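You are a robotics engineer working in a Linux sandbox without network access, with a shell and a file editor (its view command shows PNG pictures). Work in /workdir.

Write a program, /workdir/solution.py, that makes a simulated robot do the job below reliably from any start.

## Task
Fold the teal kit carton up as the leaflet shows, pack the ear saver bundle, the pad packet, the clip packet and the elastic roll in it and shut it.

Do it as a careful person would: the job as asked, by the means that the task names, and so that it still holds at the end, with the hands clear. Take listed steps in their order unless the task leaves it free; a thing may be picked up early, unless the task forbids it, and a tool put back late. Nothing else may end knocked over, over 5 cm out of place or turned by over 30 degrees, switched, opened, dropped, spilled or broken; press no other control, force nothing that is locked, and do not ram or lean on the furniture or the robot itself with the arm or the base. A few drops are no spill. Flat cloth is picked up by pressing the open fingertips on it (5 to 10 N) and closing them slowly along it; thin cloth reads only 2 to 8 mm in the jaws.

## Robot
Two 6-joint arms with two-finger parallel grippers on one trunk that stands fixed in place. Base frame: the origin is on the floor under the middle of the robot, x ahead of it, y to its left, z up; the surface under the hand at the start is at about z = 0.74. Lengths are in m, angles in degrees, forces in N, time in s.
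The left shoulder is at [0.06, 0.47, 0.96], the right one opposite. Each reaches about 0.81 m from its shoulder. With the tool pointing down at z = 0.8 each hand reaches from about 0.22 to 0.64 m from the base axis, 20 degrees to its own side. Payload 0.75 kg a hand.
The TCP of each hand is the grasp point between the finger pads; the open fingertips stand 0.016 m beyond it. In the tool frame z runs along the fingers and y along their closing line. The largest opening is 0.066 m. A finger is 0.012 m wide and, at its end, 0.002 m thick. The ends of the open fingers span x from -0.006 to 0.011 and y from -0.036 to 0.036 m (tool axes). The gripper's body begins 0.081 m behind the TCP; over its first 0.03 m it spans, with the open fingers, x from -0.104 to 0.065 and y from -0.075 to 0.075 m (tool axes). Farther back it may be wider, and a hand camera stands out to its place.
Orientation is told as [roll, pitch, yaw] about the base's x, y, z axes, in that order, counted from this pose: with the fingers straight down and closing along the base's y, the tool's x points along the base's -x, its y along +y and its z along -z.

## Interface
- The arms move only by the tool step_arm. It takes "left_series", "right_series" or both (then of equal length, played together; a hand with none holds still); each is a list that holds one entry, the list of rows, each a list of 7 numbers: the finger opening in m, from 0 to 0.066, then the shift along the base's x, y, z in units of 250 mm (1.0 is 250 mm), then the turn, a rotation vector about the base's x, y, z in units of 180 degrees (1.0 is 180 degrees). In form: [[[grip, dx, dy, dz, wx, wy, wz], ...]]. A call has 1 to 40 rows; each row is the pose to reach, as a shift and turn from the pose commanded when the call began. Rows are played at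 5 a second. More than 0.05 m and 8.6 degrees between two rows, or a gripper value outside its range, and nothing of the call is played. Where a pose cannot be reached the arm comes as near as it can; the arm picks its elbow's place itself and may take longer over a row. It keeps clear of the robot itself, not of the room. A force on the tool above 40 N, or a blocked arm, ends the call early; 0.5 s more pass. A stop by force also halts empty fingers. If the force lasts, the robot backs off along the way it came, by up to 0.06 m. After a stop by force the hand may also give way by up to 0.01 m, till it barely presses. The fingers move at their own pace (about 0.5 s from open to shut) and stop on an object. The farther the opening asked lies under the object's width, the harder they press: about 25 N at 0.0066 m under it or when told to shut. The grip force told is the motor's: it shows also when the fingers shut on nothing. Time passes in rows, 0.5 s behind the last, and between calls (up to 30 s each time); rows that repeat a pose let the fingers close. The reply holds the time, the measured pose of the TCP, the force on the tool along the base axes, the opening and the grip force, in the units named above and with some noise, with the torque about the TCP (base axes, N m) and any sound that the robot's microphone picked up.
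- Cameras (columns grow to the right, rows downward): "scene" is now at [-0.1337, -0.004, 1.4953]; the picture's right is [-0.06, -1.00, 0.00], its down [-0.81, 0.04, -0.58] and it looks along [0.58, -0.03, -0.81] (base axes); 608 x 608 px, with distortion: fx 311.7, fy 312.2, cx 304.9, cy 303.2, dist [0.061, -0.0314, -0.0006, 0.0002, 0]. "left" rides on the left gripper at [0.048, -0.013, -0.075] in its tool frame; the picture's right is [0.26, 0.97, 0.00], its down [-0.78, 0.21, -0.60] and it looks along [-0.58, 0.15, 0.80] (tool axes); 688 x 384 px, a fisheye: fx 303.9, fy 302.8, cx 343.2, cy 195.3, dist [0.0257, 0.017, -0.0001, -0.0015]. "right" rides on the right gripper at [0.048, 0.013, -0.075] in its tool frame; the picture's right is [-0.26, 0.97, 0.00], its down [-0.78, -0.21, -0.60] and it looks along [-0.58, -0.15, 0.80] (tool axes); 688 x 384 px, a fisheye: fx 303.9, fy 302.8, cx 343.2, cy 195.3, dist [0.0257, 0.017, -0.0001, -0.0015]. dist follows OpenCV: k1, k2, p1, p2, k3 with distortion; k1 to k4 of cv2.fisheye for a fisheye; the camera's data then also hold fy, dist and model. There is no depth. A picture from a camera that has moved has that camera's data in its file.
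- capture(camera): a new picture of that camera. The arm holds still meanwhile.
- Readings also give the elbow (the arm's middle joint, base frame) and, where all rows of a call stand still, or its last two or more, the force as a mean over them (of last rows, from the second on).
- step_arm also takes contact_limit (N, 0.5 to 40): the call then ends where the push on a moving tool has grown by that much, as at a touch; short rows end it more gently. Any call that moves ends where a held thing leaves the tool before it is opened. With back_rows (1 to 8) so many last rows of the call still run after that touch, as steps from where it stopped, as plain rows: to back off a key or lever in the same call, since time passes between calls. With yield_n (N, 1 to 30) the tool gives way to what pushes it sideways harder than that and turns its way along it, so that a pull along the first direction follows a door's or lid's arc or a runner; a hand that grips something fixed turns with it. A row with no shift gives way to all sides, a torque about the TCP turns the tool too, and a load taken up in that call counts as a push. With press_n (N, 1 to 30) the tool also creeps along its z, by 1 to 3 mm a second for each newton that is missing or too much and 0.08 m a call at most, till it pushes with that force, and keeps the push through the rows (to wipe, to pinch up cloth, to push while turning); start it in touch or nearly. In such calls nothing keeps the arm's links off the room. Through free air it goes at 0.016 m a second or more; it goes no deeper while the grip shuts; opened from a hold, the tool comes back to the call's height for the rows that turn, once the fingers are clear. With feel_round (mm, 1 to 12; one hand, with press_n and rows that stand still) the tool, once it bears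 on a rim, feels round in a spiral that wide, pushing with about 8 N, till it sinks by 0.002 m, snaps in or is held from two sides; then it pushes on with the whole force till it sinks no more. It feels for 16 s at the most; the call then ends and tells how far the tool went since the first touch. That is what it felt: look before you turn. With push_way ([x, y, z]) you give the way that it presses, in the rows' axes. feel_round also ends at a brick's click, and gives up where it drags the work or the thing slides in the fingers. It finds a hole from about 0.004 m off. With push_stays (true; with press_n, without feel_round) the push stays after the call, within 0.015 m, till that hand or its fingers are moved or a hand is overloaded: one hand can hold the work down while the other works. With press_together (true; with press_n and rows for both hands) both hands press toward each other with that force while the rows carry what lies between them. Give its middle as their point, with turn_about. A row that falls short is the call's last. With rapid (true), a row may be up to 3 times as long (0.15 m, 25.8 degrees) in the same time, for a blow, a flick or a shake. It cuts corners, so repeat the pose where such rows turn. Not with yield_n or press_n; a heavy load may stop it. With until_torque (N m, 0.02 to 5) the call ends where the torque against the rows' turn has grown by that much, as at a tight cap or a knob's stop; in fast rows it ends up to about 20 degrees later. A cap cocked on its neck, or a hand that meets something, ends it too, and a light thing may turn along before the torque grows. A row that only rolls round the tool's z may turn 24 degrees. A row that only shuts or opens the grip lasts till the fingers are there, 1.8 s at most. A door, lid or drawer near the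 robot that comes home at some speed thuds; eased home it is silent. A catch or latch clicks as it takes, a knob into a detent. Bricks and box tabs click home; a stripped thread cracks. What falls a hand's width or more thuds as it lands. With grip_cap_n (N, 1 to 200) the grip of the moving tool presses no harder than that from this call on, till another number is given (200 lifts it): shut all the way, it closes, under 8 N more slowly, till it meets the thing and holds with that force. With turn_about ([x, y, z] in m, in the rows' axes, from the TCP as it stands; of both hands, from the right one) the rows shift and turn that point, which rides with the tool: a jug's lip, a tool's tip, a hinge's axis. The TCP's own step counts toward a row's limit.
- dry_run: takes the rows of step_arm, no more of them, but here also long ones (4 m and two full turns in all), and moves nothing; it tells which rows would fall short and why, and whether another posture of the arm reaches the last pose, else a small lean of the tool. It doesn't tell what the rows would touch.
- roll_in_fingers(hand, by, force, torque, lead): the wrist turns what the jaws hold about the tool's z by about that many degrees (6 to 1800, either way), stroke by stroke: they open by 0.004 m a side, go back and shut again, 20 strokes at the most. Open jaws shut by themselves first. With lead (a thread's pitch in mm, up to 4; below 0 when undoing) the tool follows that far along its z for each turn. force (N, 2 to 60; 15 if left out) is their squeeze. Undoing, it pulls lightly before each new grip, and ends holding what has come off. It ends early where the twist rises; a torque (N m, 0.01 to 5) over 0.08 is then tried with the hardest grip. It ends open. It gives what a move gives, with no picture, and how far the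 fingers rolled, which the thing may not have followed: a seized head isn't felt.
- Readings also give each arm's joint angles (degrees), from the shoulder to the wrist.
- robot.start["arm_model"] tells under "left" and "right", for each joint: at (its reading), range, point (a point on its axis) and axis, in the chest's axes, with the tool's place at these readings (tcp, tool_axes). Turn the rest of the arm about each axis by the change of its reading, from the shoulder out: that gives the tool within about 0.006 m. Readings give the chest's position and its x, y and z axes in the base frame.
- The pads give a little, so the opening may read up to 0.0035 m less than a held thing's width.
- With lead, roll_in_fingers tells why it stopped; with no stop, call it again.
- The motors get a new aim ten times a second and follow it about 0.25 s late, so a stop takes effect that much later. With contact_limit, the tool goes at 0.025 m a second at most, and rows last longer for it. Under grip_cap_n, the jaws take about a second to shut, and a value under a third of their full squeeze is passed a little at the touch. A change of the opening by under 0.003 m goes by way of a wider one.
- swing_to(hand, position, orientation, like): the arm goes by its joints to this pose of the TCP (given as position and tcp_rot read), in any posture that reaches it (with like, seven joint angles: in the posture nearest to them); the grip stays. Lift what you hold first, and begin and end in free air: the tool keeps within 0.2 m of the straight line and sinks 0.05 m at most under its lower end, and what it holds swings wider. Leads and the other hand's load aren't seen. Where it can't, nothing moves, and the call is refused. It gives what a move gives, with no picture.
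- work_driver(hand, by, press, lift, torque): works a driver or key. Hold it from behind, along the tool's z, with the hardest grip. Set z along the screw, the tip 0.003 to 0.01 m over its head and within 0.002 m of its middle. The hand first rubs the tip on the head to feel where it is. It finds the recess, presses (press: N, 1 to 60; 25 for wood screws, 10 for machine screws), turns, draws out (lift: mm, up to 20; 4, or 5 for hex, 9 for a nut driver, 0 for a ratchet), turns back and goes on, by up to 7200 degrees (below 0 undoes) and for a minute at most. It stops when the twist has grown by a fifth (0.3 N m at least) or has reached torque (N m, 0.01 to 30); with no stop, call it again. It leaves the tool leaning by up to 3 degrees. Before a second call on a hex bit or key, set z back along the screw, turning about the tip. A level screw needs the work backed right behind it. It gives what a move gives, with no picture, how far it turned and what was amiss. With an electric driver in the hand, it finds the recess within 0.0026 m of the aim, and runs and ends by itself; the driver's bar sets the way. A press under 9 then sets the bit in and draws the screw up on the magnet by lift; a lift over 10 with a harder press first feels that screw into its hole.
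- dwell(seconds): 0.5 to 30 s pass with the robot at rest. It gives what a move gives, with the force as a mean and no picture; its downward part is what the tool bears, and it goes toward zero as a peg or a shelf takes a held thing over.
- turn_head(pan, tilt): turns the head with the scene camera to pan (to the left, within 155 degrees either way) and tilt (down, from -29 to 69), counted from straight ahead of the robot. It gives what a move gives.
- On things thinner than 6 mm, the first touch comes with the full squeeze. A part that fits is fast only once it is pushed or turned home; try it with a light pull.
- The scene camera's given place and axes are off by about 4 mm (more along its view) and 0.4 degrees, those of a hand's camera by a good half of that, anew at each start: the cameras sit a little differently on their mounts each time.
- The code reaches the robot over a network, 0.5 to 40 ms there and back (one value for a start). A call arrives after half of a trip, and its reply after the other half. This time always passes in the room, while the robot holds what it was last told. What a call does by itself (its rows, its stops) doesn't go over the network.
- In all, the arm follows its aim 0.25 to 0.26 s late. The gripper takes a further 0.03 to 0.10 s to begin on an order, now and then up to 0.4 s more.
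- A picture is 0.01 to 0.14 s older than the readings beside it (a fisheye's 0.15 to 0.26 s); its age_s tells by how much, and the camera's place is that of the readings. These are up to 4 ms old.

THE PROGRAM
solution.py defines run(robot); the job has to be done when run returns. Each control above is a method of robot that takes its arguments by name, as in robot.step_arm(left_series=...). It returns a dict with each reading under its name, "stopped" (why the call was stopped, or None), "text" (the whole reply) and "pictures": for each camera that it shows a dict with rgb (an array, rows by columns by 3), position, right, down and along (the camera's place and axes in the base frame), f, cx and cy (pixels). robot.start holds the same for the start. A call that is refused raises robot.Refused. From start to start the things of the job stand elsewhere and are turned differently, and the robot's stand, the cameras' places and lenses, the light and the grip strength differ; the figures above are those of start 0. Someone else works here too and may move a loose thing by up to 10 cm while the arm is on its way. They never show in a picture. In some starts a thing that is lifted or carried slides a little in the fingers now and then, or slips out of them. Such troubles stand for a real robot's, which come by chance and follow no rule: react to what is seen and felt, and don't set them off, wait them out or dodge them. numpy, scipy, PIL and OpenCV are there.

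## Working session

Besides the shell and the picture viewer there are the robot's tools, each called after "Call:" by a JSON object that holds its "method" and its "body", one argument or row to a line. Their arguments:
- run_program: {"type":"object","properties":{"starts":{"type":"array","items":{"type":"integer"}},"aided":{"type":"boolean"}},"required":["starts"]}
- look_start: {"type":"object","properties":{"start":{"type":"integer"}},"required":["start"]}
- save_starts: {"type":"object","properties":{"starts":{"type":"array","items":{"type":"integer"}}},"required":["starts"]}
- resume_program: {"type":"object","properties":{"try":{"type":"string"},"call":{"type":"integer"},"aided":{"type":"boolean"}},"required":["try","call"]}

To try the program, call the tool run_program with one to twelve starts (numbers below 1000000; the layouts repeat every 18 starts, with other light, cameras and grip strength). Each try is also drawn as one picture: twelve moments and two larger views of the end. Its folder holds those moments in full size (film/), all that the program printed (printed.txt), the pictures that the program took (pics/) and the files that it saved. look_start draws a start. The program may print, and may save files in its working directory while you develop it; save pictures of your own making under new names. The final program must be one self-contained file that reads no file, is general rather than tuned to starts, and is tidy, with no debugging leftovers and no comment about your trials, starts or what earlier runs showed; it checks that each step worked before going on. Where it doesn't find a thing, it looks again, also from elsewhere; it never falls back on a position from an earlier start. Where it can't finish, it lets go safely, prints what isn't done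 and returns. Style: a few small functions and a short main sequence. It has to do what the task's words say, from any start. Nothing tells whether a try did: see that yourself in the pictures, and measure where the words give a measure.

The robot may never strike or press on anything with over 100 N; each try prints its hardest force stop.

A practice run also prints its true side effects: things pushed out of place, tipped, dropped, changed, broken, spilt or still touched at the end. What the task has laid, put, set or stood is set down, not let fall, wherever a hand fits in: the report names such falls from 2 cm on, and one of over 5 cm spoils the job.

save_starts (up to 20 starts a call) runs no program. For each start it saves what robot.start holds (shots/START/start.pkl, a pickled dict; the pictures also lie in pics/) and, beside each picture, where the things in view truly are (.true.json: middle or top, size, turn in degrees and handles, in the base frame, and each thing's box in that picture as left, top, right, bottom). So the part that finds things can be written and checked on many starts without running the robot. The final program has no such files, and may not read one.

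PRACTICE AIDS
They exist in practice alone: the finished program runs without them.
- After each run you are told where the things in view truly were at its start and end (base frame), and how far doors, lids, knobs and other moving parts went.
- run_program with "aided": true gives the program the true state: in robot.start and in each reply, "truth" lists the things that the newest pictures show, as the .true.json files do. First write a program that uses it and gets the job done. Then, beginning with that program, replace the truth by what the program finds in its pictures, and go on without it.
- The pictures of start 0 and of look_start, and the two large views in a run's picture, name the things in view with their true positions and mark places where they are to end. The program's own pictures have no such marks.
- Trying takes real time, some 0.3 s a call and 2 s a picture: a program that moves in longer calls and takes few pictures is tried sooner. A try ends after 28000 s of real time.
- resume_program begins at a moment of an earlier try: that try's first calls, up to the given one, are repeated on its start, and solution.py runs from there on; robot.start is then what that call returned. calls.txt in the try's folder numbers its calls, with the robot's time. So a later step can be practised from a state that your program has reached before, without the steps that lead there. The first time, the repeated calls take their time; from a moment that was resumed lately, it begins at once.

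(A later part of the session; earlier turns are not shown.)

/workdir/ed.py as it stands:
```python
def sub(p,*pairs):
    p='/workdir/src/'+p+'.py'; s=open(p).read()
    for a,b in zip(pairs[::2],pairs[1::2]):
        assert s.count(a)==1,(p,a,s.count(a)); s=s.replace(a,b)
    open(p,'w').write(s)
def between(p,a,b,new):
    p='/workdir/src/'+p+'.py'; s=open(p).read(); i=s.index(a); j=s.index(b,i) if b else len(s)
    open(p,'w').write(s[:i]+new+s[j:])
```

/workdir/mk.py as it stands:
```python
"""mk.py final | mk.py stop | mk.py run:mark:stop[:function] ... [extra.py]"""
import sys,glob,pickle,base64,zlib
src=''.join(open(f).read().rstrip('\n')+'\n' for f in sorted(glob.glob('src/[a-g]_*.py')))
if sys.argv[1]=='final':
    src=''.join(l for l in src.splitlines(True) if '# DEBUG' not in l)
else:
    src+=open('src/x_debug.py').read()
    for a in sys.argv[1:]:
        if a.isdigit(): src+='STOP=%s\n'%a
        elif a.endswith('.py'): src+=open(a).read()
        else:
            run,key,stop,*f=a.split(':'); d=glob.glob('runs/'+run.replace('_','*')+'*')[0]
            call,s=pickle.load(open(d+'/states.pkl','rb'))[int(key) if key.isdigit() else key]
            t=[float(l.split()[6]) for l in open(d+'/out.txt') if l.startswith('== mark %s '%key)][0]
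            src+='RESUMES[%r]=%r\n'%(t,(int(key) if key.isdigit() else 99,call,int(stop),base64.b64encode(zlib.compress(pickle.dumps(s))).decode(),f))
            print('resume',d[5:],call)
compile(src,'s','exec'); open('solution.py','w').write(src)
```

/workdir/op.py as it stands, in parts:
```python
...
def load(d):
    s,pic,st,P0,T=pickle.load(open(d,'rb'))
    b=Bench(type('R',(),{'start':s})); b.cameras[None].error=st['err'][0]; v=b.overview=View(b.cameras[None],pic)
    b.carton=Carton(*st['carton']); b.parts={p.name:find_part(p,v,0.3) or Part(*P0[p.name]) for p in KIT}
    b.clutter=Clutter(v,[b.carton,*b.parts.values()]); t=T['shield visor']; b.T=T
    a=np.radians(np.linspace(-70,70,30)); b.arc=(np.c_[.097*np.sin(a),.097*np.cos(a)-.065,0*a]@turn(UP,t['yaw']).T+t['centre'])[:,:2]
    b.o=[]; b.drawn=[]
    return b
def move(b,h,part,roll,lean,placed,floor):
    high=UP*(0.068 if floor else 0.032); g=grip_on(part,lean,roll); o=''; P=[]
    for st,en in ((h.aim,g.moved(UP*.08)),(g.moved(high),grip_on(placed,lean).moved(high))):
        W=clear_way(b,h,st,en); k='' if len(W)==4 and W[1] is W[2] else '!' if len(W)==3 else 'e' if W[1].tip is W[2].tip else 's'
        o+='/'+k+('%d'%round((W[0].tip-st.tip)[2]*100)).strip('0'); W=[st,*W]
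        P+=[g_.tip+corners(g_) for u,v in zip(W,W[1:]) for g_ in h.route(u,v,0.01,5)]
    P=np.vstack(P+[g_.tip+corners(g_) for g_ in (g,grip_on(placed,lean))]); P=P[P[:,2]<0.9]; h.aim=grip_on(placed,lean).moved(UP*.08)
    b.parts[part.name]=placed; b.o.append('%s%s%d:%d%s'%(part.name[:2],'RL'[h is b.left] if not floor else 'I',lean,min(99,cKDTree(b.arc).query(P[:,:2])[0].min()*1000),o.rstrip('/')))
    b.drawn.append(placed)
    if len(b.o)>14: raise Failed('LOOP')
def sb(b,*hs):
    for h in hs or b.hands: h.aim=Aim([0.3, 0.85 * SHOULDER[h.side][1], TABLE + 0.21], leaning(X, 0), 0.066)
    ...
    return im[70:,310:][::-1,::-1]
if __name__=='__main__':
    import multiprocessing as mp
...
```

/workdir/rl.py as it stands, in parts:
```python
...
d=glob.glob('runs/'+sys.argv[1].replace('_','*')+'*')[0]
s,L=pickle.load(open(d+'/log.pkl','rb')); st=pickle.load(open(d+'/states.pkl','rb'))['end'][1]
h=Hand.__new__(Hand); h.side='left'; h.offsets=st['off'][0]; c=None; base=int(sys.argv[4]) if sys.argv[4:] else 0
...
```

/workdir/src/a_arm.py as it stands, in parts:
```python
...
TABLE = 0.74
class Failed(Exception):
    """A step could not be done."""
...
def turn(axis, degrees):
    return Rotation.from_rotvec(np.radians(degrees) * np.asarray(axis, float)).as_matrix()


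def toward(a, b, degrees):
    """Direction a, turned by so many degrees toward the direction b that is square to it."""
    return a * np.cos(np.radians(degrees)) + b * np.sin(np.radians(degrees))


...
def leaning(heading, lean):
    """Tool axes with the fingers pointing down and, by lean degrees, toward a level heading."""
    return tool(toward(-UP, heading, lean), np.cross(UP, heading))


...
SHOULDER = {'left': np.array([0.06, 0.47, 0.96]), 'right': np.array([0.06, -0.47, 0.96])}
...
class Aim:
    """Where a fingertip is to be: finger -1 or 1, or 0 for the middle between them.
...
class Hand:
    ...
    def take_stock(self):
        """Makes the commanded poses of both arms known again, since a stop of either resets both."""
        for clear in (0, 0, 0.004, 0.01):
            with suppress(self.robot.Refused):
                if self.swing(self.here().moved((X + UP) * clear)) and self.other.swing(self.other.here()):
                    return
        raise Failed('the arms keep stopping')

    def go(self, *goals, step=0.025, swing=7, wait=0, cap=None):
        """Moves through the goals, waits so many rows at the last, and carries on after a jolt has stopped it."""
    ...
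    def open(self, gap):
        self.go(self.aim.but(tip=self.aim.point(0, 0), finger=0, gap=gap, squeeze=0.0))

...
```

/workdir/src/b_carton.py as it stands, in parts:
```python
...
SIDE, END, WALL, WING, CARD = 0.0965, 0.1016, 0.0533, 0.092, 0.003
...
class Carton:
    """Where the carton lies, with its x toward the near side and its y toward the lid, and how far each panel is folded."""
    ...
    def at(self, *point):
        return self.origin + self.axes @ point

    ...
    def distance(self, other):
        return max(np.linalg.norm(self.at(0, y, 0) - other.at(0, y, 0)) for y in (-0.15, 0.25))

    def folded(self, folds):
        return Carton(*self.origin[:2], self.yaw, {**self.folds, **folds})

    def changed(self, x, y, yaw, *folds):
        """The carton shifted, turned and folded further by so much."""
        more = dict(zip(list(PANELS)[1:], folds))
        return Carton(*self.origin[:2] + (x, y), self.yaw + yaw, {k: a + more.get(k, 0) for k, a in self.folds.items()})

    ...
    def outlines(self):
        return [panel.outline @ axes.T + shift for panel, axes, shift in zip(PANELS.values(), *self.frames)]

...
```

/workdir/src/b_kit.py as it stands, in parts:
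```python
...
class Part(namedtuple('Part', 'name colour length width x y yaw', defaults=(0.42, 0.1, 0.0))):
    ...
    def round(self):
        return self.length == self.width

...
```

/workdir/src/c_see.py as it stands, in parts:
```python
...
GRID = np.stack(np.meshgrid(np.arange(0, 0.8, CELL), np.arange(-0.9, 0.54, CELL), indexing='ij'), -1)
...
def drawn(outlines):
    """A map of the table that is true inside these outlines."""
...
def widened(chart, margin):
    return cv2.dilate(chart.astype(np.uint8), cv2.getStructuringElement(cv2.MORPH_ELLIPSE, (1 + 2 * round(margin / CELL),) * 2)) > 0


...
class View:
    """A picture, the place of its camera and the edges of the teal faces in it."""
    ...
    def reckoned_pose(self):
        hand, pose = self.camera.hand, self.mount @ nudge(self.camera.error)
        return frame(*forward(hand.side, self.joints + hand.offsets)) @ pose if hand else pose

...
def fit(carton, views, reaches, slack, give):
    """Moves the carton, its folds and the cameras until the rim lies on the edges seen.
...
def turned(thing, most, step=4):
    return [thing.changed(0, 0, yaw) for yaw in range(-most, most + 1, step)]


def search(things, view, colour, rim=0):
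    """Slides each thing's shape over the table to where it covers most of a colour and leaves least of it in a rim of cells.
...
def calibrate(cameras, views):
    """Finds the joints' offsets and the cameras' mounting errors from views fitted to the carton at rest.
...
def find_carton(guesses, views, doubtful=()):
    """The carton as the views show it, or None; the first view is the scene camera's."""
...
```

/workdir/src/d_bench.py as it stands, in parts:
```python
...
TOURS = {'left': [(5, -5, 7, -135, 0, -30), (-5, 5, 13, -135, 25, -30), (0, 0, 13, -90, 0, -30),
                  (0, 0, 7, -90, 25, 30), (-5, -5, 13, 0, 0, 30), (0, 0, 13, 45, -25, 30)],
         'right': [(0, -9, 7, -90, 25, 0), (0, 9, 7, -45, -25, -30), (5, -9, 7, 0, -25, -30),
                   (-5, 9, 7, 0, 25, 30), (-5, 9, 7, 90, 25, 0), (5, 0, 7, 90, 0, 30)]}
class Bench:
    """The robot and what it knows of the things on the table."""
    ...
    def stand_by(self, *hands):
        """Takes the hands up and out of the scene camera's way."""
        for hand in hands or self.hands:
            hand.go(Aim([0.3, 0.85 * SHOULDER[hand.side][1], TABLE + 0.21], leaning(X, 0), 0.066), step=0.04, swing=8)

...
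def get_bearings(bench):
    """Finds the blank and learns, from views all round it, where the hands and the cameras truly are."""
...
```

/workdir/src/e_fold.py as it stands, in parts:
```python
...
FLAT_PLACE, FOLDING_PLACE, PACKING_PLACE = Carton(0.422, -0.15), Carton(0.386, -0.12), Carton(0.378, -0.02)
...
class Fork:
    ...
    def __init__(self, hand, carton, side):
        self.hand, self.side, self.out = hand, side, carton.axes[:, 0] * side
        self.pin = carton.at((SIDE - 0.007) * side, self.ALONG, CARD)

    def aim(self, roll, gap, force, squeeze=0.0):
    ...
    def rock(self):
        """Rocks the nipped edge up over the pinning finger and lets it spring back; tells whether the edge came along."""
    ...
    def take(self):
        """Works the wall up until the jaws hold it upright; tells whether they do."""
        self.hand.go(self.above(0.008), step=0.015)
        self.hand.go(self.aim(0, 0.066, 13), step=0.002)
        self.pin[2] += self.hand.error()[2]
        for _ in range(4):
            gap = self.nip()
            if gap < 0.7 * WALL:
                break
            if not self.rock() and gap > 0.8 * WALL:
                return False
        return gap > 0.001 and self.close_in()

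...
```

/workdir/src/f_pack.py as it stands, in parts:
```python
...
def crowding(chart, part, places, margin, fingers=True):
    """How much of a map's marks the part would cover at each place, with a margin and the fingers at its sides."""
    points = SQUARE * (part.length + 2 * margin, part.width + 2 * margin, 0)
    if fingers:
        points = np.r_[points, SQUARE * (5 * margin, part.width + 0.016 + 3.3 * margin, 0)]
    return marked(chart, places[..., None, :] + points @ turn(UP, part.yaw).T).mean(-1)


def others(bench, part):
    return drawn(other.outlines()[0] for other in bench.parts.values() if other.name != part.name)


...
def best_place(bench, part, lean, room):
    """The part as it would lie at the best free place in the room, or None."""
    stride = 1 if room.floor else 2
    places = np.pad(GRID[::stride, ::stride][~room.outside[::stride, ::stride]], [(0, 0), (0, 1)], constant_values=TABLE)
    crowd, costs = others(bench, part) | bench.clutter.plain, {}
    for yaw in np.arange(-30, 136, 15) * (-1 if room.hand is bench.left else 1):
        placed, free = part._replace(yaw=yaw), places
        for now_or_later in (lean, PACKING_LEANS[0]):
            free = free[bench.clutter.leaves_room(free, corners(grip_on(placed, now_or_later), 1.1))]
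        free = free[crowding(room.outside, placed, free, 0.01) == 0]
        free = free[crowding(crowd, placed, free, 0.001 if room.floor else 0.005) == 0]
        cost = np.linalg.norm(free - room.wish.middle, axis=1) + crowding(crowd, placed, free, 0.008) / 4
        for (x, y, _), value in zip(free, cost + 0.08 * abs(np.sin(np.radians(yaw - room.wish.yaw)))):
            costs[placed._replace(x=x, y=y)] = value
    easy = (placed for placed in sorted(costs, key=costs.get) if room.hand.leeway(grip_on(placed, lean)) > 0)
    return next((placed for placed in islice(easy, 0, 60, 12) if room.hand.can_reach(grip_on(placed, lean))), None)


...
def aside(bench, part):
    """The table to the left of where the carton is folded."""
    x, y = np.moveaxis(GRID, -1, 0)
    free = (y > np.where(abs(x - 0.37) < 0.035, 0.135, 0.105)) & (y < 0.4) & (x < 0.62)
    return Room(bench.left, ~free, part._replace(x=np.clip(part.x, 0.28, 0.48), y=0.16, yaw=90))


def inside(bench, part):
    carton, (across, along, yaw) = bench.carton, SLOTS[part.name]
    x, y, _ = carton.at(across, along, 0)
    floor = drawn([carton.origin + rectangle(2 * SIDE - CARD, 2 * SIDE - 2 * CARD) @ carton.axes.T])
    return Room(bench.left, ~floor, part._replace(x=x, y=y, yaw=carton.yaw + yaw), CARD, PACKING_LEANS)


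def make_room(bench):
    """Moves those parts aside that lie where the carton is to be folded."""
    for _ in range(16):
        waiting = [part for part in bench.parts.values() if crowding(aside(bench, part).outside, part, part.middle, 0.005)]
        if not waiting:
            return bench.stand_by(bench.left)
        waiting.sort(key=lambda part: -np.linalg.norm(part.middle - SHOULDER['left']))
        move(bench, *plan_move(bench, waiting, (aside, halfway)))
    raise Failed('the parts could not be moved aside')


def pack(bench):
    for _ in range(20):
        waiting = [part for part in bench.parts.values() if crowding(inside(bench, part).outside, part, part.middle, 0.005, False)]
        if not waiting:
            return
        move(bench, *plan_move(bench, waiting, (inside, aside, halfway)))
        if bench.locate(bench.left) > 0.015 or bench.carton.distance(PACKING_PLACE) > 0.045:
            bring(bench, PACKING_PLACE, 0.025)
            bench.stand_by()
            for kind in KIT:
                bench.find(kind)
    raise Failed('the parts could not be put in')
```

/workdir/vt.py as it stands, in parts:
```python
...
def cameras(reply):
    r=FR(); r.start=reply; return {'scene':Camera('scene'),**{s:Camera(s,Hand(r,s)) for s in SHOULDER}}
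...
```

```bash
cd /workdir && cat > rp.py <<'E'
"""replay of a logged run with the present code"""
import pickle,sys,glob
exec(''.join(open(f).read() for f in sorted(glob.glob('src/[a-g]_*.py'))))
say=print; rep=report=report_part=lambda *a:0
class Replay:
    class Refused(Exception): pass
    def __init__(s,run):
        s.d=glob.glob('runs/'+run.replace('_','*')+'*')[0]; s.start,s.L=pickle.load(open(s.d+'/log.pkl','rb')); s.i=0
        s.T={t['name']:t for t in s.start['truth']}
    def __getattr__(s,n):
        def f(**k):
            m,_,r=s.L[s.i]; s.i+=1; assert m==n,(m,n,s.i); s.T.update({t['name']:t for t in r.get('truth',[])}); return r
        return f
E
cat > t1.py <<'E'
exec(open('rp.py').read())
import scipy.optimize as so, multiprocessing as mp
def one(a):
    run,mode=a
    global least_squares,say
    o=[]; say=lambda *a:o.append(' '.join(map(str,a)))
    def least_squares(f,x,**k):
        r=so.least_squares(f,x,**k)
        return so.least_squares(f,r.x,loss='cauchy',f_scale=3,max_nfev=25) if mode else r
    r=Replay(run); b=Bench(r); get_bearings(b)
    c=find_carton(turned(b.carton,24),[View(b.cameras[None],r.L[r.i-1][2]['pictures']['scene'])]); t=r.T['teal kit carton']
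    return run,mode,*o,((c.origin-t['centre'])*1000).round(0)[:2],round(c.yaw-t['yaw']%360,1)
for x in mp.Pool(4).map(one,[(r,m) for r in ('112_322','112_323','112_318') for m in (0,1)]): print(*x)
E
python3 t1.py
```

```text
112_322 0 cal [ 0.6  3.9  2.2  3.5  2.6  3.7  2.1 88.3  2.1  2.6  4.7  6.1  4.8] [ 1.9 -0.5  0.9 -2.5  0.8 -4.5] [ 0.3  1.1 -1.5  2.  -1.3 -1.3] [7. 4.] 0.6
112_322 1 cal [ 0.5  4.   2.3  3.5  2.5  3.6  2.1 93.   2.   2.4  3.   2.8  3.4] [ 1.8 -0.5  0.8 -2.5  0.8 -4.5] [ 0.3  0.6 -1.   2.1 -1.4 -1. ] [5. 3.] 0.5
112_323 0 cal [ 0.4  2.7  4.7  3.8  2.3  3.5  2.6 80.3  1.8  5.1  5.   6.2  2.8] [ 0.   0.3 -0.7 -1.3 -1.9 -0.1] [-0.4  0.6 -0.4 -1.4 -0.7 -0.5] [ 6. -6.] -0.0
112_323 1 cal [ 0.4  2.8  4.8  3.8  2.2  3.4  2.6 88.   1.6  1.7  2.8  2.2  1.5] [-0.2  0.4 -0.7 -1.3 -1.9 -0.1] [-0.4  0.4  0.1 -1.4 -0.8 -0. ] [ 3. -7.] -0.2
112_318 0 cal [0.3 2.  1.9 1.4 1.1 1.5 1.4 4.3 3.3 3.4 2.1 2.7 0.9] [-1.  -0.  -0.1  1.6 -0.6 -1.6] [ 1.1  0.2 -0.2 -3.3  0.7  0.9] [-1. -2.] -0.3
112_318 1 cal [0.3 2.  1.8 1.4 1.1 1.5 1.4 4.4 3.3 3.4 2.1 2.7 0.9] [-1.  -0.  -0.   1.6 -0.6 -1.6] [ 1.1  0.2 -0.2 -3.3  0.7  0.9] [-1. -2.] -0.3
```

```bash
cd /workdir && cat > t.py <<'E'
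from ed import *
between('d_bench','def get_bearings','class Clutter','''def tour(bench, hand, spot):
    for *shift, heading, lean, roll in TOURS[hand.side]:
        axes = leaning(toward(X, Y, heading), lean) @ turn(X, roll)
        hand.go(Aim(np.r_[spot, TABLE] + np.divide(shift, 100), axes, 0.066), step=0.04, swing=8)
        yield bench.view(hand)
    bench.stand_by(hand)


def learn_from(bench, carton, views):
    """Fits the views to the blank and the robot to the views, roughly and then finely; tells whether all agree."""
    for reaches in ([70, 50, 35, 25], []):
        for view in views:
            view.pose = view.reckoned_pose()
        bench.carton = carton = fit(carton, views, reaches + [18, 12, 8, 5, 3, 3],
                                    [(0.003, 0.004)] + [(0.015, 0.06)] * (len(views) - 1), 0.001)
        miss = calibrate(bench.cameras.values(), views)
    return miss < 4


def get_bearings(bench):
    """Finds the blank and learns, from views all round it, where the hands and the cameras truly are."""
    bench.left.take_stock()
    bench.stand_by()
    for pan in (-15, 15, 0):
        view = bench.view()
        carton = find_carton(turned(Carton(0.4, -0.2), 88), [view])
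        if not carton:
            bench.robot.turn_head(pan=pan, tilt=54)
            continue
        x, y, _ = carton.origin
        views = [view, *tour(bench, bench.left, (0.35, np.clip(y + 0.2, 0.04, 0.1))),
                 *tour(bench, bench.right, np.clip((x, y), (0.36, -0.26), (0.42, -0.2)))]
        again = find_carton(turned(carton, 24), [bench.view()])
        if again and again.distance(carton) < 0.003 and learn_from(bench, carton, views):
            return
    raise Failed('no steady view of the blank')


''')
E
python3 t.py; grep -n "class Clutter" -B4 src/d_bench.py | head; sed -i "s/for r in ('112_322','112_323','112_318') for m in (0,1)/for r in ['112_%d'%i for i in range(318,330)] for m in (0,)/" t1.py; python3 t1.py
```

```text
101-            return
102-    raise Failed('no steady view of the blank')
103-
104-
105:class Clutter:
112_318 0 cal [0.3 2.  1.9 1.4 1.1 1.5 1.4 4.3 3.3 3.4 2.1 2.7 0.9] [-1.  -0.  -0.1  1.6 -0.6 -1.6] [ 1.1  0.2 -0.2 -3.3  0.7  0.9] cal [0.3 2.  1.9 1.4 1.1 1.5 1.4 4.3 3.2 3.4 2.1 2.6 0.9] [-1.  -0.  -0.1  1.6 -0.6 -1.6] [ 1.1  0.2 -0.2 -3.3  0.7  0.9] [-1. -2.] -0.4
112_319 0 cal [0.2 1.4 1.  0.9 1.  2.7 2.  1.8 3.1 0.8 0.9 1.5 1.8] [-0.2 -0.2  0.1 -0.  -1.   3.4] [-0.1 -0.1  0.3 -0.7 -0.6  0.1] cal [0.2 1.4 1.  0.9 1.  2.7 2.  1.8 3.1 0.8 0.9 1.5 1.8] [-0.2 -0.2  0.1 -0.  -1.   3.4] [-0.1 -0.1  0.3 -0.7 -0.6  0.1] [ 1. -2.] -0.0
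112_320 0 cal [0.8 1.6 1.3 2.  1.3 0.8 1.3 2.8 3.1 3.9 3.2 3.4 3.2] [-1.8 -0.   0.9  4.2 -2.  -0.6] [-0.5 -0.1  0.2  1.1  1.5  2.7] cal [0.7 1.5 1.3 2.  1.4 0.8 1.2 2.8 3.2 3.9 3.2 3.4 3.2] [-1.8 -0.   0.9  4.3 -2.  -0.6] [-0.5 -0.1  0.2  1.1  1.5  2.7] [-5. -2.] -0.3
112_321 0 cal [0.6 1.2 1.9 2.3 1.2 1.9 2.  2.  2.  0.9 2.7 1.5 3.1] [ 0.7 -0.2 -0.1 -1.6  0.6  1.3] [-1.  -0.6  0.9  2.2 -0.5 -3.2] cal [0.5 1.2 1.9 2.3 1.2 1.9 2.  2.  2.  0.9 2.6 1.5 3.1] [ 0.7 -0.2 -0.1 -1.6  0.6  1.3] [-1.  -0.6  0.9  2.2 -0.5 -3.2] [ 0. -0.] 0.3
112_322 0 cal [ 0.6  3.9  2.2  3.5  2.6  3.7  2.1 88.3  2.1  2.6  4.7  6.1  4.8] [ 1.9 -0.5  0.9 -2.5  0.8 -4.5] [ 0.3  1.1 -1.5  2.  -1.3 -1.3] cal [0.3 4.1 2.3 3.5 2.8 4.  2.4 4.1 2.1 2.5 2.9 2.9 3.1] [ 1.7 -0.5  0.9 -2.5  0.8 -4.4] [ 0.4  0.4 -0.8  2.2 -1.5 -0.9] [4. 4.] 0.4
112_323 0 cal [ 0.4  2.7  4.7  3.8  2.3  3.5  2.6 80.3  1.8  5.1  5.   6.2  2.8] [ 0.   0.3 -0.7 -1.3 -1.9 -0.1] [-0.4  0.6 -0.4 -1.4 -0.7 -0.5] cal [0.3 2.7 4.7 3.9 2.3 3.4 2.6 3.1 1.6 2.1 3.  2.5 1.5] [-0.2  0.3 -0.7 -1.3 -1.9 -0.1] [-0.4  0.3  0.1 -1.4 -0.8 -0.1] [ 4. -7.] -0.2
112_324 0 cal [0.4 1.6 2.7 1.2 2.9 2.1 2.3 1.4 1.5 1.8 2.4 1.9 1.8] [-1.  -0.1  0.   0.8 -0.9  1.1] [-1.4 -0.2  0.4  2.5  2.  -3.1] cal [0.4 1.6 2.7 1.1 2.9 2.1 2.2 1.4 1.4 1.8 2.4 2.  1.9] [-1.  -0.1  0.   0.8 -0.9  1.1] [-1.4 -0.2  0.4  2.5  2.  -3.1] [-6. -2.] -1.1
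112_325 0 cal [0.7 1.7 1.5 1.2 2.7 3.5 0.7 1.2 2.3 3.2 1.8 1.4 1.6] [-0.  -0.1  0.2 -0.6 -0.8 -0.9] [-1.5 -0.2  0.5  2.8  0.4  4.1] cal [0.5 1.6 1.5 1.2 2.6 3.3 0.4 1.6 2.7 1.8 1.9 1.4 1.5] [ 0.  -0.1  0.1 -0.6 -0.8 -0.9] [-1.5 -0.2  0.5  2.8  0.4  4.1] [-3. -1.] -0.0
112_326 0 cal [0.4 2.2 3.2 1.1 3.7 2.6 2.3 2.1 3.8 2.  1.4 2.6 3.3] [ 1.5 -0.4 -0.2 -4.5 -1.1 -2. ] [ 0.  -0.1  0.2 -0.1 -2.3 -1.4] cal [0.3 2.2 3.2 1.2 3.7 2.7 2.5 2.1 3.8 2.  1.4 2.6 3.3] [ 1.5 -0.4 -0.2 -4.5 -1.1 -2. ] [ 0.  -0.1  0.2 -0.1 -2.3 -1.4] [8. 1.] -0.4
112_327 0 cal [0.4 2.9 1.2 2.5 1.3 2.1 1.4 2.6 2.1 2.3 3.3 2.3 2.5] [ 0.7  0.3 -0.2 -1.2  1.   1.8] [ 0.8  0.5 -0.3 -1.1  0.  -0.4] cal [0.5 2.9 1.2 2.5 1.3 2.1 1.5 2.6 2.1 2.3 3.3 2.3 2.4] [ 0.7  0.3 -0.2 -1.2  1.   1.8] [ 0.8  0.4 -0.3 -1.1  0.  -0.4] [1. 1.] -0.2
112_328 0 cal [0.4 2.2 0.9 1.2 1.3 1.7 2.1 2.1 1.1 1.8 1.3 0.9 1.5] [-0.3 -0.2  0.2  0.1  0.7  0.1] [-0.5 -0.   0.3  1.1  1.6  2.8] cal [0.3 2.2 0.9 1.2 1.3 1.7 2.1 2.1 1.  1.9 1.3 0.9 1.5] [-0.3 -0.2  0.2  0.1  0.7  0.1] [-0.5 -0.   0.3  1.1  1.6  2.8] [-5. -1.] 0.2
112_329 0 cal [0.3 0.6 1.  1.1 1.  1.6 1.1 1.4 2.5 0.8 0.9 1.7 2.2] [ 1.1 -0.   0.4  0.5  1.5  4.8] [ 0.1  0.2 -0.1  1.9 -2.6 -1. ] cal [0.4 0.6 1.  1.  1.  1.5 1.1 1.4 2.5 0.8 0.9 1.8 2.3] [ 1.1 -0.   0.4  0.5  1.5  4.8] [ 0.2  0.2 -0.1  1.9 -2.6 -1. ] [7. 6.] 0.2
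```

```bash
cd /workdir && for d in runs/11[12]_*; do echo -n "${d: -3} "; sed -n '/== mark 3/,/== mark 4/p' $d/out.txt | awk '$2=="nip"||$2=="top"||$2=="face"{a=""; for(i=7;i<=NF;i++) if($i~/^[rl]s=/) a=substr($i,3); printf "%s%s%s ", substr($2,1,1), substr($6,2), a} $2=="rest"{printf "| "}' | sed 's/\.[0-9]\//\//g'; echo; done
```

```text
109 n54/8 t46/13=67 n42/8=32 t39/12=82 n36/6=43 f2/33=131 | n55/6 t45/12=68 n42/8=32 t39/12=82 n35/5=45 f2/33=130 | 
112 n54/10 t46/13=66 n43/5=31 t40/11=81 n36/5=43 f2/33=131 | n54/9 t45/13=67 n42/8=33 t38/12=84 n35/4=46 f2/33=130 | 
113 n55/10 t46/11=67 n42/9=32 t39/12=81 n36/5=43 f1/33=136 | n56/9 t46/12=67 n43/10=32 t39/11=82 n36/5=46 f1/32=135 | 
119 n53/8 t46/11=66 n43/8=31 t40/13=81 n34/5=45 f2/21=130 | n53/6 t42/4=76 | n45/6=44 t31/0=101 | n40/4 t25/0=112 n20/3=75 f2/19=130 | 
120 n53/8 t46/12=67 n42/8=31 t40/12=80 n37/6=41 f1/33=135 | n57/9 t46/12=66 n44/8=31 t40/14=81 n38/6=42 t25/1=104 n17/4=69 f2/33=130 | 
123 n54/8 t46/12=66 n42/8=31 t40/12=80 n37/7=41 t24/0=105 n19/3=64 f2/33=131 | n55/6 t45/11=67 n43/9=32 t39/12=82 n37/6=44 f1/28=133 | 
318 
319 n52/10 t46/12=67 n42/9=32 t39/12=81 n37/7=41 t24/4=104 n20/4=64 f2/33=130 | n58/8 t47/10=62 n44/9=29 t41/13=79 n35/6=45 f2/33=130 | 
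320 n52/10 t46/14=67 n41/9=33 t29/0=100 n16/3=68 f2/16=132 | n49/9=21 t44/12=70 n39/6=37 t30/8=98 n19/4=66 f2/16=132 | 
321 n54/9 t46/12=66 n43/8=31 t40/12=80 n37/7=42 f2/22=130 | n57/7 t46/11=66 n43/8=32 t39/14=82 n36/5=45 f2/19=130 | 
322 n55/8 t46/12=66 n43/7=31 t40/13=80 n38/7=40 t25/5=103 n22/4=62 f2/20=130 | n59/8 t47/3=65 | n53/8 t40/0=83 | n47/6 t33/0=98 | n44/2 t30/0=104 | n42/3 t28/0=107 | n44/2 t30/0=105 | n45/2 t30/0=104 | n43/3 t29/0=106 | 
323 n54/8 t46/12=66 n43/9=31 t40/12=81 n36/6=42 f2/33=130 | n53/4=19 t45/12=68 n42/8=32 t39/13=82 n35/3=45 f2/33=131 | 
324 n55/8 t46/9=67 n42/8=32 t39/12=82 n34/6=45 f2/33=130 | n53/6 t46/12=66 n43/9=32 t39/12=82 n37/6=43 t24/0=105 n19/4=66 f2/33=131 | 
325 n51/9 t46/12=65 n42/9=32 t35/10=90 n27/5=55 f2/22=131 | n47/7=20 t45/11=68 n40/8=36 t27/2=101 n21/4=65 f2/8=129 | 
326 n57/8 t46/10=67 n41/8=34 t28/2=100 n17/3=68 f2/12=130 | n58/9 t48/6=60 n44/8=28 t41/12=78 n36/6=43 f2/18=130 | 
327 n55/8 t45/13=68 n42/6=33 t38/12=83 n34/5=46 f2/33=131 | n53/6 t46/12=67 n43/9=32 t39/13=82 n38/6=41 t24/0=105 n21/4=64 f2/33=130 | 
328 n54/10 t46/12=66 n42/8=32 t40/12=81 n33/9=46 f2/18=133 | n54/10 t45/12=68 n43/9=32 t39/12=82 n32/6=48 f3/5=130 | 
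329 n53/9 t46/12=66 n42/10=32 t39/12=81 n37/6=42 f2/32=130 | n56/9 t46/13=66 n43/9=32 t39/12=82 n37/6=43 t24/3=106 n15/4=71 f2/32=130 | 
```

```bash
cd /workdir && cat > t.py <<'E'
from ed import *
sub('e_fold',"""        self.pin = carton.at((SIDE - 0.007) * side, self.ALONG, CARD)
""","""        self.pin, self.low = carton.at((SIDE - 0.007) * side, self.ALONG, CARD), carton.folds['side', side] < 25
""","if not self.rock() and gap > 0.8 * WALL:","if not self.rock() and self.low and gap > 0.8 * WALL:")
E
python3 t.py; ls ov; cat > mkov.py <<'E'
import pickle,sys,glob
for d in sum((glob.glob('runs/'+a+'_*') for a in sys.argv[1:]),[]):
    s,L=pickle.load(open(d+'/log.pkl','rb')); S=pickle.load(open(d+'/states.pkl','rb')); st=S[2][1]; i=S[1][0]
    T={}
    for _,_,r in L[::-1]: T.update({t['name']:t for t in r.get('truth',[])})
    s={k:v for k,v in s.items() if k!='pictures'}
    pickle.dump((s,L[i][2]['pictures']['scene'],{k:st[k] for k in('err','carton')},st['parts'],T),open('ov/'+d[5:]+'.pkl','wb'))
E
python3 mkov.py 112; df -h . | tail -1; du -sh runs; python3 op.py 112
```

```text
101_start109.pkl
101_start111.pkl
101_start117.pkl
101_start120.pkl
101_start122.pkl
101_start123.pkl
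107_start110.pkl
107_start112.pkl
107_start113.pkl
107_start114.pkl
107_start115.pkl
107_start116.pkl
107_start117.pkl
107_start118.pkl
107_start121.pkl
107_start122.pkl
107_start124.pkl
107_start125.pkl
/dev/vda        252G   11G   71G  13% /
8.7G	runs
112 321 elL30:82 paL10:80 clL0:80 eaI12:96 paI12:78 clI12:99 elI12:99 11s
112 320 paL20:35 elL0:65 clL0:54/e4 eaL0:83 eaI12:99 paI12:61 clI12:43 elI12:90 12s
112 319 clR40:99 paR10:99 elL0:82 paL0:53 eaL20:61 clL0:73 eaI12:50 paI12:69 clI12:99 elI12:99 15s
112 322 elL0:99 eaL0:99 eaI12:99 paI12:99 clI12:63 elI12:96 10s
112 323 clL0:99 eaL0:99 eaI12:99 paI12:99 clI12:99 elI12:99 11s
112 324 paL0:49 eaL0:97 eaI12:99 paI12:33 clI12:55 elI12:99 9s
112 325 paR10:99 elL0:71 eaL0:35 paL0:49 clL0:72 eaI12:35/4 paI12:54 clI12:99 elI12:71 12s
112 326 paL20:47/4/8 elL20:31 clL0:44 eaL0:99 eaI12:99/s paI12:36 clI12:99 elI12:59 11s
112 327 paL0:82 elL0:63 eaL0:99 eaI12:96 paI12:67 clI12:41 elI12:48 11s
112 328 paL10:61 elL0:61 clL0:99 eaI12:35/e paI12:58 clI12:99 elI12:52 8s
112 329 clL30:52 paL0:33 elL0:50 eaL0:72//e8 eaI12:92 paI12:34 clI12:18 elI12:99 8s
112 318 clR40:99 elL20:31 paL0:30 eaR0:99 eaR0:99 eaR0:99 eaR0:99 eaR0:99 eaR0:99 eaR0:99 eaR0:99 eaR0:99 eaR0:99 eaR0:99 eaR0:99 LOOP 88s
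```

View /workdir/pics/a.png

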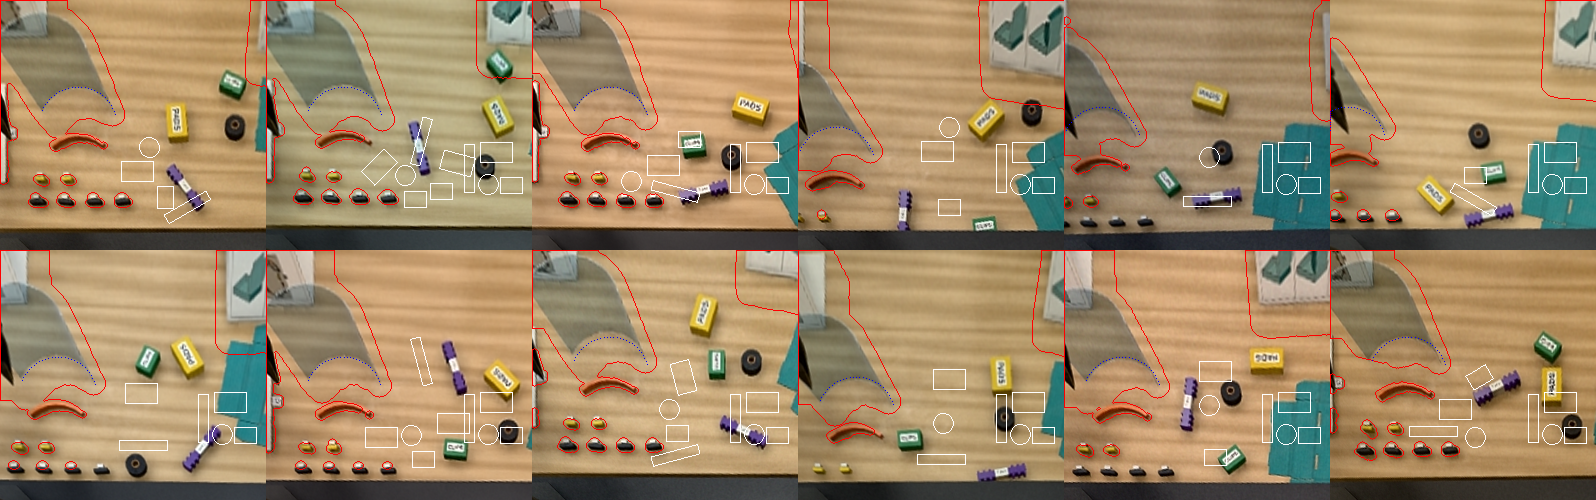

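```bash
cd /workdir && nproc && cat > t.py <<'E'
from ed import *
sub('f_pack',"free = free[crowding(room.outside, placed, free, 0.01) == 0]","free = free[crowding(room.outside, placed, free, 0.01 if room.floor else 0.013, room.floor) == 0]",
"waiting.sort(key=lambda part: -np.linalg.norm(part.middle - SHOULDER['left']))","waiting.sort(key=lambda part: (part.length < 0.1, -np.linalg.norm(part.middle - SHOULDER['left'])))",
'"""Moves those parts aside that lie where the carton is to be folded."""','"""Moves those parts aside that lie where the carton is to be folded: the long one first, then the farthest."""')
E
python3 t.py; cat > op2.py <<'E'
"""offline planning on perturbed overviews"""
exec(open('op.py').read().split("def one")[0])
def one(a):
    d,seed=a; rng=np.random.default_rng(seed+int(d[-7:-4])*100); b=load(d); sb(b); tag=''
    b.parts={k:p.changed(*rng.normal(0,[.002,.002,2])) for k,p in b.parts.items()}
    if seed:
        busy=widened(drawn(b.carton.outlines()),.01)|widened(b.clutter.plain,.01)|(GRID[...,0]<.21)
        for _ in range(200):
            k=list(b.parts)[rng.integers(4)]; p=b.parts[k].changed(*toward(X,Y,rng.uniform(0,360))[:2]*rng.uniform(.05,.1),rng.uniform(-20,20))
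            if not crowding(busy|others(b,p),p,p.middle,.012) and p.x<.62: b.parts[k]=p; tag='%s@%.0f,%.0f/%.0f'%(k[:2],p.x*1000,p.y*1000,p.yaw); break
    try: make_room(b); b.carton=PACKING_PLACE.changed(*rng.normal([-.004,.004,-1],[.005,.005,1])); pack(b); ok=1
    except Failed as e: b.o.append(str(e)); ok=0
    if not ok or min(int(re.search(r':(\d+)',o)[1]) for o in b.o)<15 or len(b.o)>10: print(d[3:6],d[-7:-4],seed,tag,*b.o[:11],b.o[-1],flush=True)
    return ok
if __name__=='__main__':
    import multiprocessing as mp
    R=mp.Pool(4).map(one,[(d,s) for d in sorted(glob.glob('ov/*')) for s in range(int(A[0]),int(A[1]))],1); print(sum(R),len(R))
E
time timeout 570 python3 op2.py 0 4
```

```text
2
101 120 1 pa@451,184/-15 eaL0:85 clR-24:99 elL20:99 clL10:33 clL10:33 clL10:33 clL10:33 clL10:33 clL10:33 clL10:33 clL10:33 LOOP
101 122 0  eaL0:85 paL20:48/s elL0:91 clL0:37/e clL0:37 clL0:37 clL0:37 clL0:37 clL0:37 clL0:37 clL0:37 LOOP
107 113 1 ea@413,171/-69 eaL0:38 clL30:53 paL0:73 elL0:89 eaI12:27 paI12:66 clI12:14 elI12:99 elI12:99
107 113 3 ea@397,198/-78 eaL0:38/e clL30:53 paL0:74 elL0:89 eaI12:27 paI12:66 clI12:14 elI12:99 elI12:99
107 122 0  eaL0:90 paL20:39 elL0:69 clL0:44/s clL0:42 clL0:39 clL0:39 clL0:39 clL0:39 clL0:39 clL0:39 LOOP
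107 116 1 pa@454,94/55 eaL0:80 clL30:49 elL0:84 paR30:99 paR10:99 paR10:99 paR10:99 paR10:99 paR10:99 paR10:99 paR10:99 LOOP
112 318 1 ea@387,132/50 eaL0:51/e clR-24:99 elL20:44 paL0:77 clL0:33 clL0:33 clL0:33 clL0:33 clL0:33 clL0:33 clL0:33 LOOP
112 318 2 pa@441,143/11 eaL0:85 clR-24:99 elL20:99//e paL0:35 clL0:34 clL0:34 clL0:34 clL0:34 clL0:34 clL0:34 clL0:34 LOOP
112 320 1 cl@449,190/-67 eaL0:90 paL20:76/s/e elL0:59 elL0:59 elL0:59 elL0:59 elL0:59 elL0:59 elL0:59 elL0:59 elL0:59 LOOP
112 319 2 cl@619,36/48 eaL0:47 clL40:61/4 paR10:99 elL0:99 paR10:99 paR10:99 paR10:99 paR10:99 paR10:99 paR10:99 paR10:99 LOOP
112 120
real	6m2.237s
user	11m13.398s
sys	0m38.244s
```

```bash
cd /workdir && cat > t.py <<'E'
from ed import *
sub('f_pack',"""    free = (y > np.where(abs(x - 0.37) < 0.035, 0.135, 0.105)) & (y < 0.4) & (x < 0.62)""",
"""    free = (y > np.select([abs(x - 0.37) < 0.035, x > 0.535], [0.135, 0.06], 0.105)) & (y < 0.4) & (x < 0.62)""",
"""def make_room(bench):""","""def not_yet(bench, room):
    return [part for part in bench.parts.values() if crowding(room(bench, part).outside, part, part.middle, 0.005, False)]


def make_room(bench):""",
"waiting = [part for part in bench.parts.values() if crowding(aside(bench, part).outside, part, part.middle, 0.005)]","waiting = not_yet(bench, aside)",
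"waiting = [part for part in bench.parts.values() if crowding(inside(bench, part).outside, part, part.middle, 0.005, False)]","waiting = not_yet(bench, inside)")
E
python3 t.py; sed -i 's/len(b.o)>14/len(b.o)>11/' op.py; sed -i 's/Pool(4)/Pool(2)/' op2.py; time timeout 570 python3 op2.py 0 5
```

```text
101 122 4 pa@588,30/58 eaL0:85 elL0:99 clL0:53 there is no way to move the pad packet there is no way to move the pad packet
107 113 1 ea@413,171/-69 eaL0:38 clL30:53 paL0:73 elL0:89 eaI12:27 paI12:66 clI12:14 elI12:99 elI12:99
107 113 3 ea@397,198/-78 eaL0:38/e clL30:53 paL0:74 elL0:89 eaI12:27 paI12:66 clI12:14 elI12:99 elI12:99
107 116 4 pa@526,178/76 eaL0:80 clL30:34 elL0:44 eaI12:79/e paI12:3 clI12:60 elI12:41 elI12:41
107 122 4 pa@588,32/62 eaL0:90 elL0:41 clL0:47 there is no way to move the pad packet there is no way to move the pad packet
148 150
real	6m13.820s
user	11m27.718s
sys	0m44.432s
```

```bash
cd /workdir && python3 mk.py 99
```

```text
(no output)
```

Call:
{"method": "run_program", "body": {
  "starts": [330,331,332,333,334,335,336,337,338,340,341,344],
  "aided": true
}}

```text
start 330: the program ran to its end; ended at 828 s after 413 calls; force stops 2, the hardest at 40 N; side effects: none; picture: runs/113_start330/film.png
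truly, at the start (base frame, m): teal kit carton middle [0.304, -0.138, 0.741], turned -179.0 degrees; ear saver bundle middle [0.243, 0.178, 0.75], turned -84.0 degrees; teal kit carton inside top [0.304, -0.14, 0.743], turned -179.0 degrees; pad packet middle [0.488, 0.204, 0.751], turned -149.0 degrees; clip packet middle [0.389, 0.292, 0.751], turned 84.0 degrees; elastic roll middle [0.558, 0.021, 0.75], turned 102.0 degrees; teal kit carton front wall middle [0.301, -0.01, 0.741], turned to -0.0 degrees (shut 90.0, open 0.0); teal kit carton left side middle [0.427, -0.136, 0.741], turned to 0.0 degrees (shut 90.0, open 0.0); teal kit carton left front ear middle [0.424, -0.009, 0.741], turned to -0.0 degrees (shut 90.0, open 0.0); teal kit carton wall top middle [0.301, 0.02, 0.741], turned to -0.0 degrees (shut 90.0, open 0.0); teal kit carton inner wall middle [0.3, 0.049, 0.741], turned to 0.0 degrees (shut 90.0, open 0.0); teal kit carton right side middle [0.18, -0.14, 0.741], turned to -0.0 degrees (shut 90.0, open 0.0); teal kit carton right front ear middle [0.178, -0.013, 0.741], turned to -0.0 degrees (shut 90.0, open 0.0); teal kit carton back wall middle [0.306, -0.267, 0.741], turned to -0.0 degrees (shut 90.0, open 0.0); teal kit carton left back ear middle [0.429, -0.264, 0.741], turned to 0.0 degrees (shut 90.0, open 0.0); teal kit carton right back ear middle [0.183, -0.268, 0.741], turned to 0.0 degrees (shut 90.0, open 0.0)
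truly, at the end (base frame, m): teal kit carton middle [0.374, -0.008, 0.741], turned 180.0 degrees; teal kit carton inside top [0.374, -0.01, 0.743], turned 180.0 degrees; wide pad middle [0.245, 0.38, 0.749], turned -85.0 degrees; wide pad middle [0.245, 0.45, 0.749], turned -88.0 degrees; temple pad middle [0.3, 0.515, 0.749], turned -86.0 degrees; wide pad middle [0.245, 0.52, 0.749], turned -94.0 degrees; chin guard middle [0.391, 0.49, 0.747], turned -88.0 degrees; shield visor middle [0.499, 0.49, 0.82], turned -93.0 degrees; temple pad middle [0.3, 0.58, 0.749], turned -93.0 degrees; wide pad middle [0.245, 0.59, 0.749], turned -87.0 degrees; teal kit carton back wall middle [0.374, -0.111, 0.768], turned to 87.7 degrees (shut 90.0, open 0.0); teal kit carton wall top middle [0.375, 0.09, 0.794], turned to 92.1 degrees (shut 90.0, open 0.0); teal kit carton front wall middle [0.375, 0.094, 0.768], turned to 89.5 degrees (shut 90.0, open 0.0); teal kit carton inner wall middle [0.375, 0.086, 0.768], turned to 87.1 degrees (shut 90.0, open 0.0); teal kit carton lid middle [0.374, -0.015, 0.792], turned to 93.4 degrees (shut 90.0, open 0.0); teal kit carton right lid wing middle [0.286, -0.012, 0.772], turned to 99.3 degrees (shut 90.0, open 0.0)
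truly, parts that move: teal kit carton front wall turns from 90 (shut) to 0 (open) degrees: -0 at the start, -0 to 90.5 on the way, 89.5 at the end; teal kit carton left side turns from 90 (shut) to 0 (open) degrees: 0 at the start, -0.5 to 144.2 on the way, 90.8 at the end; teal kit carton left front ear turns from 90 (shut) to 0 (open) degrees: -0 at the start, -17.6 to 147.5 on the way, 89.6 at the end; teal kit carton wall top turns from 90 (shut) to 0 (open) degrees: -0 at the start, -0.1 to 95.7 on the way, 92.1 at the end; teal kit carton inner wall turns from 90 (shut) to 0 (open) degrees: 0 at the start, -0.1 to 109.1 on the way, 87.1 at the end; teal kit carton right side turns from 90 (shut) to 0 (open) degrees: -0 at the start, -0.1 to 149 on the way, 91.2 at the end; teal kit carton right front ear turns from 90 (shut) to 0 (open) degrees: -0 at the start, -30.6 to 153 on the way, 89.6 at the end; teal kit carton back wall turns from 90 (shut) to 0 (open) degrees: -0 at the start, -2.8 to 90.5 on the way, 87.7 at the end

start 331: the program ran to its end; ended at 855 s after 441 calls; force stops 2, the hardest at 40 N; side effects: none; picture: runs/113_start331/film.png
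truly, at the start (base frame, m): teal kit carton middle [0.392, -0.112, 0.741], turned 157.0 degrees; ear saver bundle middle [0.268, 0.258, 0.75], turned 41.0 degrees; teal kit carton inside top [0.392, -0.113, 0.743], turned 157.0 degrees; pad packet middle [0.545, 0.148, 0.751], turned -6.0 degrees; clip packet middle [0.456, 0.219, 0.751], turned -101.0 degrees; elastic roll middle [0.308, 0.144, 0.75], turned 180.0 degrees; teal kit carton front wall middle [0.442, 0.006, 0.741], turned to -0.0 degrees (shut 90.0, open 0.0); teal kit carton left side middle [0.506, -0.16, 0.741], turned to 0.0 degrees (shut 90.0, open 0.0); teal kit carton right side middle [0.279, -0.064, 0.741], turned to 0.0 degrees (shut 90.0, open 0.0); teal kit carton back wall middle [0.343, -0.23, 0.741], turned to -0.0 degrees (shut 90.0, open 0.0); teal kit carton wall top middle [0.454, 0.034, 0.741], turned to -0.0 degrees (shut 90.0, open 0.0); teal kit carton left front ear middle [0.555, -0.042, 0.741], turned to -0.0 degrees (shut 90.0, open 0.0); teal kit carton right front ear middle [0.329, 0.054, 0.741], turned to -0.0 degrees (shut 90.0, open 0.0); teal kit carton inner wall middle [0.465, 0.061, 0.741], turned to 0.0 degrees (shut 90.0, open 0.0); teal kit carton left back ear middle [0.456, -0.277, 0.741], turned to 0.0 degrees (shut 90.0, open 0.0); teal kit carton right back ear middle [0.229, -0.181, 0.741], turned to 0.0 degrees (shut 90.0, open 0.0)
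truly, at the end (base frame, m): teal kit carton middle [0.378, -0.016, 0.741], turned 178.0 degrees; teal kit carton inside top [0.378, -0.017, 0.743], turned 178.0 degrees; wide pad middle [0.245, 0.38, 0.749], turned -85.0 degrees; wide pad middle [0.245, 0.45, 0.749], turned -88.0 degrees; temple pad middle [0.3, 0.515, 0.749], turned -86.0 degrees; chin guard middle [0.391, 0.49, 0.747], turned -88.0 degrees; wide pad middle [0.245, 0.52, 0.749], turned -94.0 degrees; shield visor middle [0.499, 0.491, 0.82], turned -93.0 degrees; temple pad middle [0.3, 0.58, 0.749], turned -93.0 degrees; wide pad middle [0.245, 0.59, 0.749], turned -87.0 degrees; teal kit carton back wall middle [0.374, -0.118, 0.768], turned to 87.7 degrees (shut 90.0, open 0.0); teal kit carton wall top middle [0.381, 0.083, 0.795], turned to 89.7 degrees (shut 90.0, open 0.0); teal kit carton front wall middle [0.381, 0.086, 0.768], turned to 89.5 degrees (shut 90.0, open 0.0); teal kit carton inner wall middle [0.381, 0.079, 0.768], turned to 89.6 degrees (shut 90.0, open 0.0); teal kit carton lid flap middle [0.381, 0.075, 0.769], turned to 86.5 degrees (shut 90.0, open 0.0); teal kit carton lid middle [0.377, -0.023, 0.793], turned to 93.3 degrees (shut 90.0, open 0.0)
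truly, parts that move: teal kit carton front wall turns from 90 (shut) to 0 (open) degrees: -0 at the start, -0 to 90.5 on the way, 89.5 at the end; teal kit carton left side turns from 90 (shut) to 0 (open) degrees: 0 at the start, -0.1 to 143.9 on the way, 90.4 at the end; teal kit carton right side turns from 90 (shut) to 0 (open) degrees: 0 at the start, -0.1 to 149.7 on the way, 91.2 at the end; teal kit carton back wall turns from 90 (shut) to 0 (open) degrees: -0 at the start, -3.6 to 90.5 on the way, 87.7 at the end; teal kit carton wall top turns from 90 (shut) to 0 (open) degrees: -0 at the start, -0.1 to 95.8 on the way, 89.7 at the end; teal kit carton left front ear turns from 90 (shut) to 0 (open) degrees: -0 at the start, -17 to 155 on the way, 89.6 at the end; teal kit carton right front ear turns from 90 (shut) to 0 (open) degrees: -0 at the start, -33.4 to 152 on the way, 89.6 at the end; teal kit carton inner wall turns from 90 (shut) to 0 (open) degrees: 0 at the start, -0.1 to 109 on the way, 89.6 at the end

start 332: the program ran to its end; ended at 913 s after 462 calls; force stops 0; side effects: none; picture: runs/113_start332/film.png
truly, at the start (base frame, m): teal kit carton middle [0.487, -0.317, 0.741], turned -175.0 degrees; ear saver bundle middle [0.326, 0.026, 0.75], turned 69.0 degrees; teal kit carton inside top [0.487, -0.319, 0.743], turned -175.0 degrees; pad packet middle [0.435, 0.163, 0.751], turned -114.0 degrees; clip packet middle [0.591, 0.047, 0.751], turned 133.0 degrees; elastic roll middle [0.506, 0.036, 0.75], turned 82.0 degrees; teal kit carton right front ear middle [0.354, -0.201, 0.741], turned to -0.0 degrees (shut 90.0, open 0.0); teal kit carton right side middle [0.364, -0.328, 0.741], turned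 to 0.0 degrees (shut 90.0, open 0.0); teal kit carton front wall middle [0.476, -0.189, 0.741], turned to -0.0 degrees (shut 90.0, open 0.0); teal kit carton wall top middle [0.474, -0.16, 0.741], turned to -0.0 degrees (shut 90.0, open 0.0); wide pad middle [0.295, 0.23, 0.749], turned -85.0 degrees; teal kit carton inner wall middle [0.471, -0.13, 0.741], turned to 0.0 degrees (shut 90.0, open 0.0); wide pad middle [0.295, 0.3, 0.749], turned -88.0 degrees; teal kit carton right back ear middle [0.375, -0.455, 0.741], turned to 0.0 degrees (shut 90.0, open 0.0); teal kit carton left front ear middle [0.599, -0.18, 0.741], turned to -0.0 degrees (shut 90.0, open 0.0); teal kit carton back wall middle [0.498, -0.445, 0.741], turned to -0.0 degrees (shut 90.0, open 0.0)
truly, at the end (base frame, m): teal kit carton middle [0.368, -0.01, 0.741], turned 179.0 degrees; teal kit carton inside top [0.368, -0.012, 0.743], turned 179.0 degrees; wide pad middle [0.295, 0.44, 0.749], turned -87.0 degrees; wide pad middle [0.295, 0.37, 0.749], turned -94.0 degrees; temple pad middle [0.35, 0.43, 0.749], turned -93.0 degrees; temple pad middle [0.35, 0.365, 0.749], turned -86.0 degrees; wide pad middle [0.295, 0.3, 0.749], turned -88.0 degrees; chin guard middle [0.441, 0.34, 0.747], turned -88.0 degrees; wide pad middle [0.295, 0.23, 0.749], turned -85.0 degrees; shield visor middle [0.549, 0.34, 0.82], turned -93.0 degrees; teal kit carton back wall middle [0.366, -0.112, 0.768], turned to 87.8 degrees (shut 90.0, open 0.0); teal kit carton wall top middle [0.37, 0.089, 0.795], turned to 90.1 degrees (shut 90.0, open 0.0); teal kit carton front wall middle [0.37, 0.092, 0.768], turned to 89.5 degrees (shut 90.0, open 0.0); teal kit carton inner wall middle [0.37, 0.085, 0.768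], turned to 89.2 degrees (shut 90.0, open 0.0); teal kit carton lid middle [0.368, -0.017, 0.791], turned to 94.0 degrees (shut 90.0, open 0.0); teal kit carton right lid wing middle [0.28, -0.012, 0.771], turned to 101.2 degrees (shut 90.0, open 0.0)
truly, parts that move: teal kit carton right front ear turns from 90 (shut) to 0 (open) degrees: -0 at the start, -28.1 to 149.9 on the way, 89.6 at the end; teal kit carton right side turns from 90 (shut) to 0 (open) degrees: 0 at the start, -0.1 to 148.3 on the way, 91.2 at the end; teal kit carton front wall turns from 90 (shut) to 0 (open) degrees: -0 at the start, -0 to 90.5 on the way, 89.5 at the end; teal kit carton wall top turns from 90 (shut) to 0 (open) degrees: -0 at the start, -0.1 to 95.7 on the way, 90.1 at the end; teal kit carton inner wall turns from 90 (shut) to 0 (open) degrees: 0 at the start, -0.1 to 110.5 on the way, 89.2 at the end; teal kit carton right back ear turns from 90 (shut) to 0 (open) degrees: 0 at the start, -28.6 to 172 on the way, 89.5 at the end; teal kit carton left front ear turns from 90 (shut) to 0 (open) degrees: -0 at the start, -18.6 to 153.8 on the way, 89.6 at the end; teal kit carton back wall turns from 90 (shut) to 0 (open) degrees: -0 at the start, -3.2 to 90.5 on the way, 87.8 at the end

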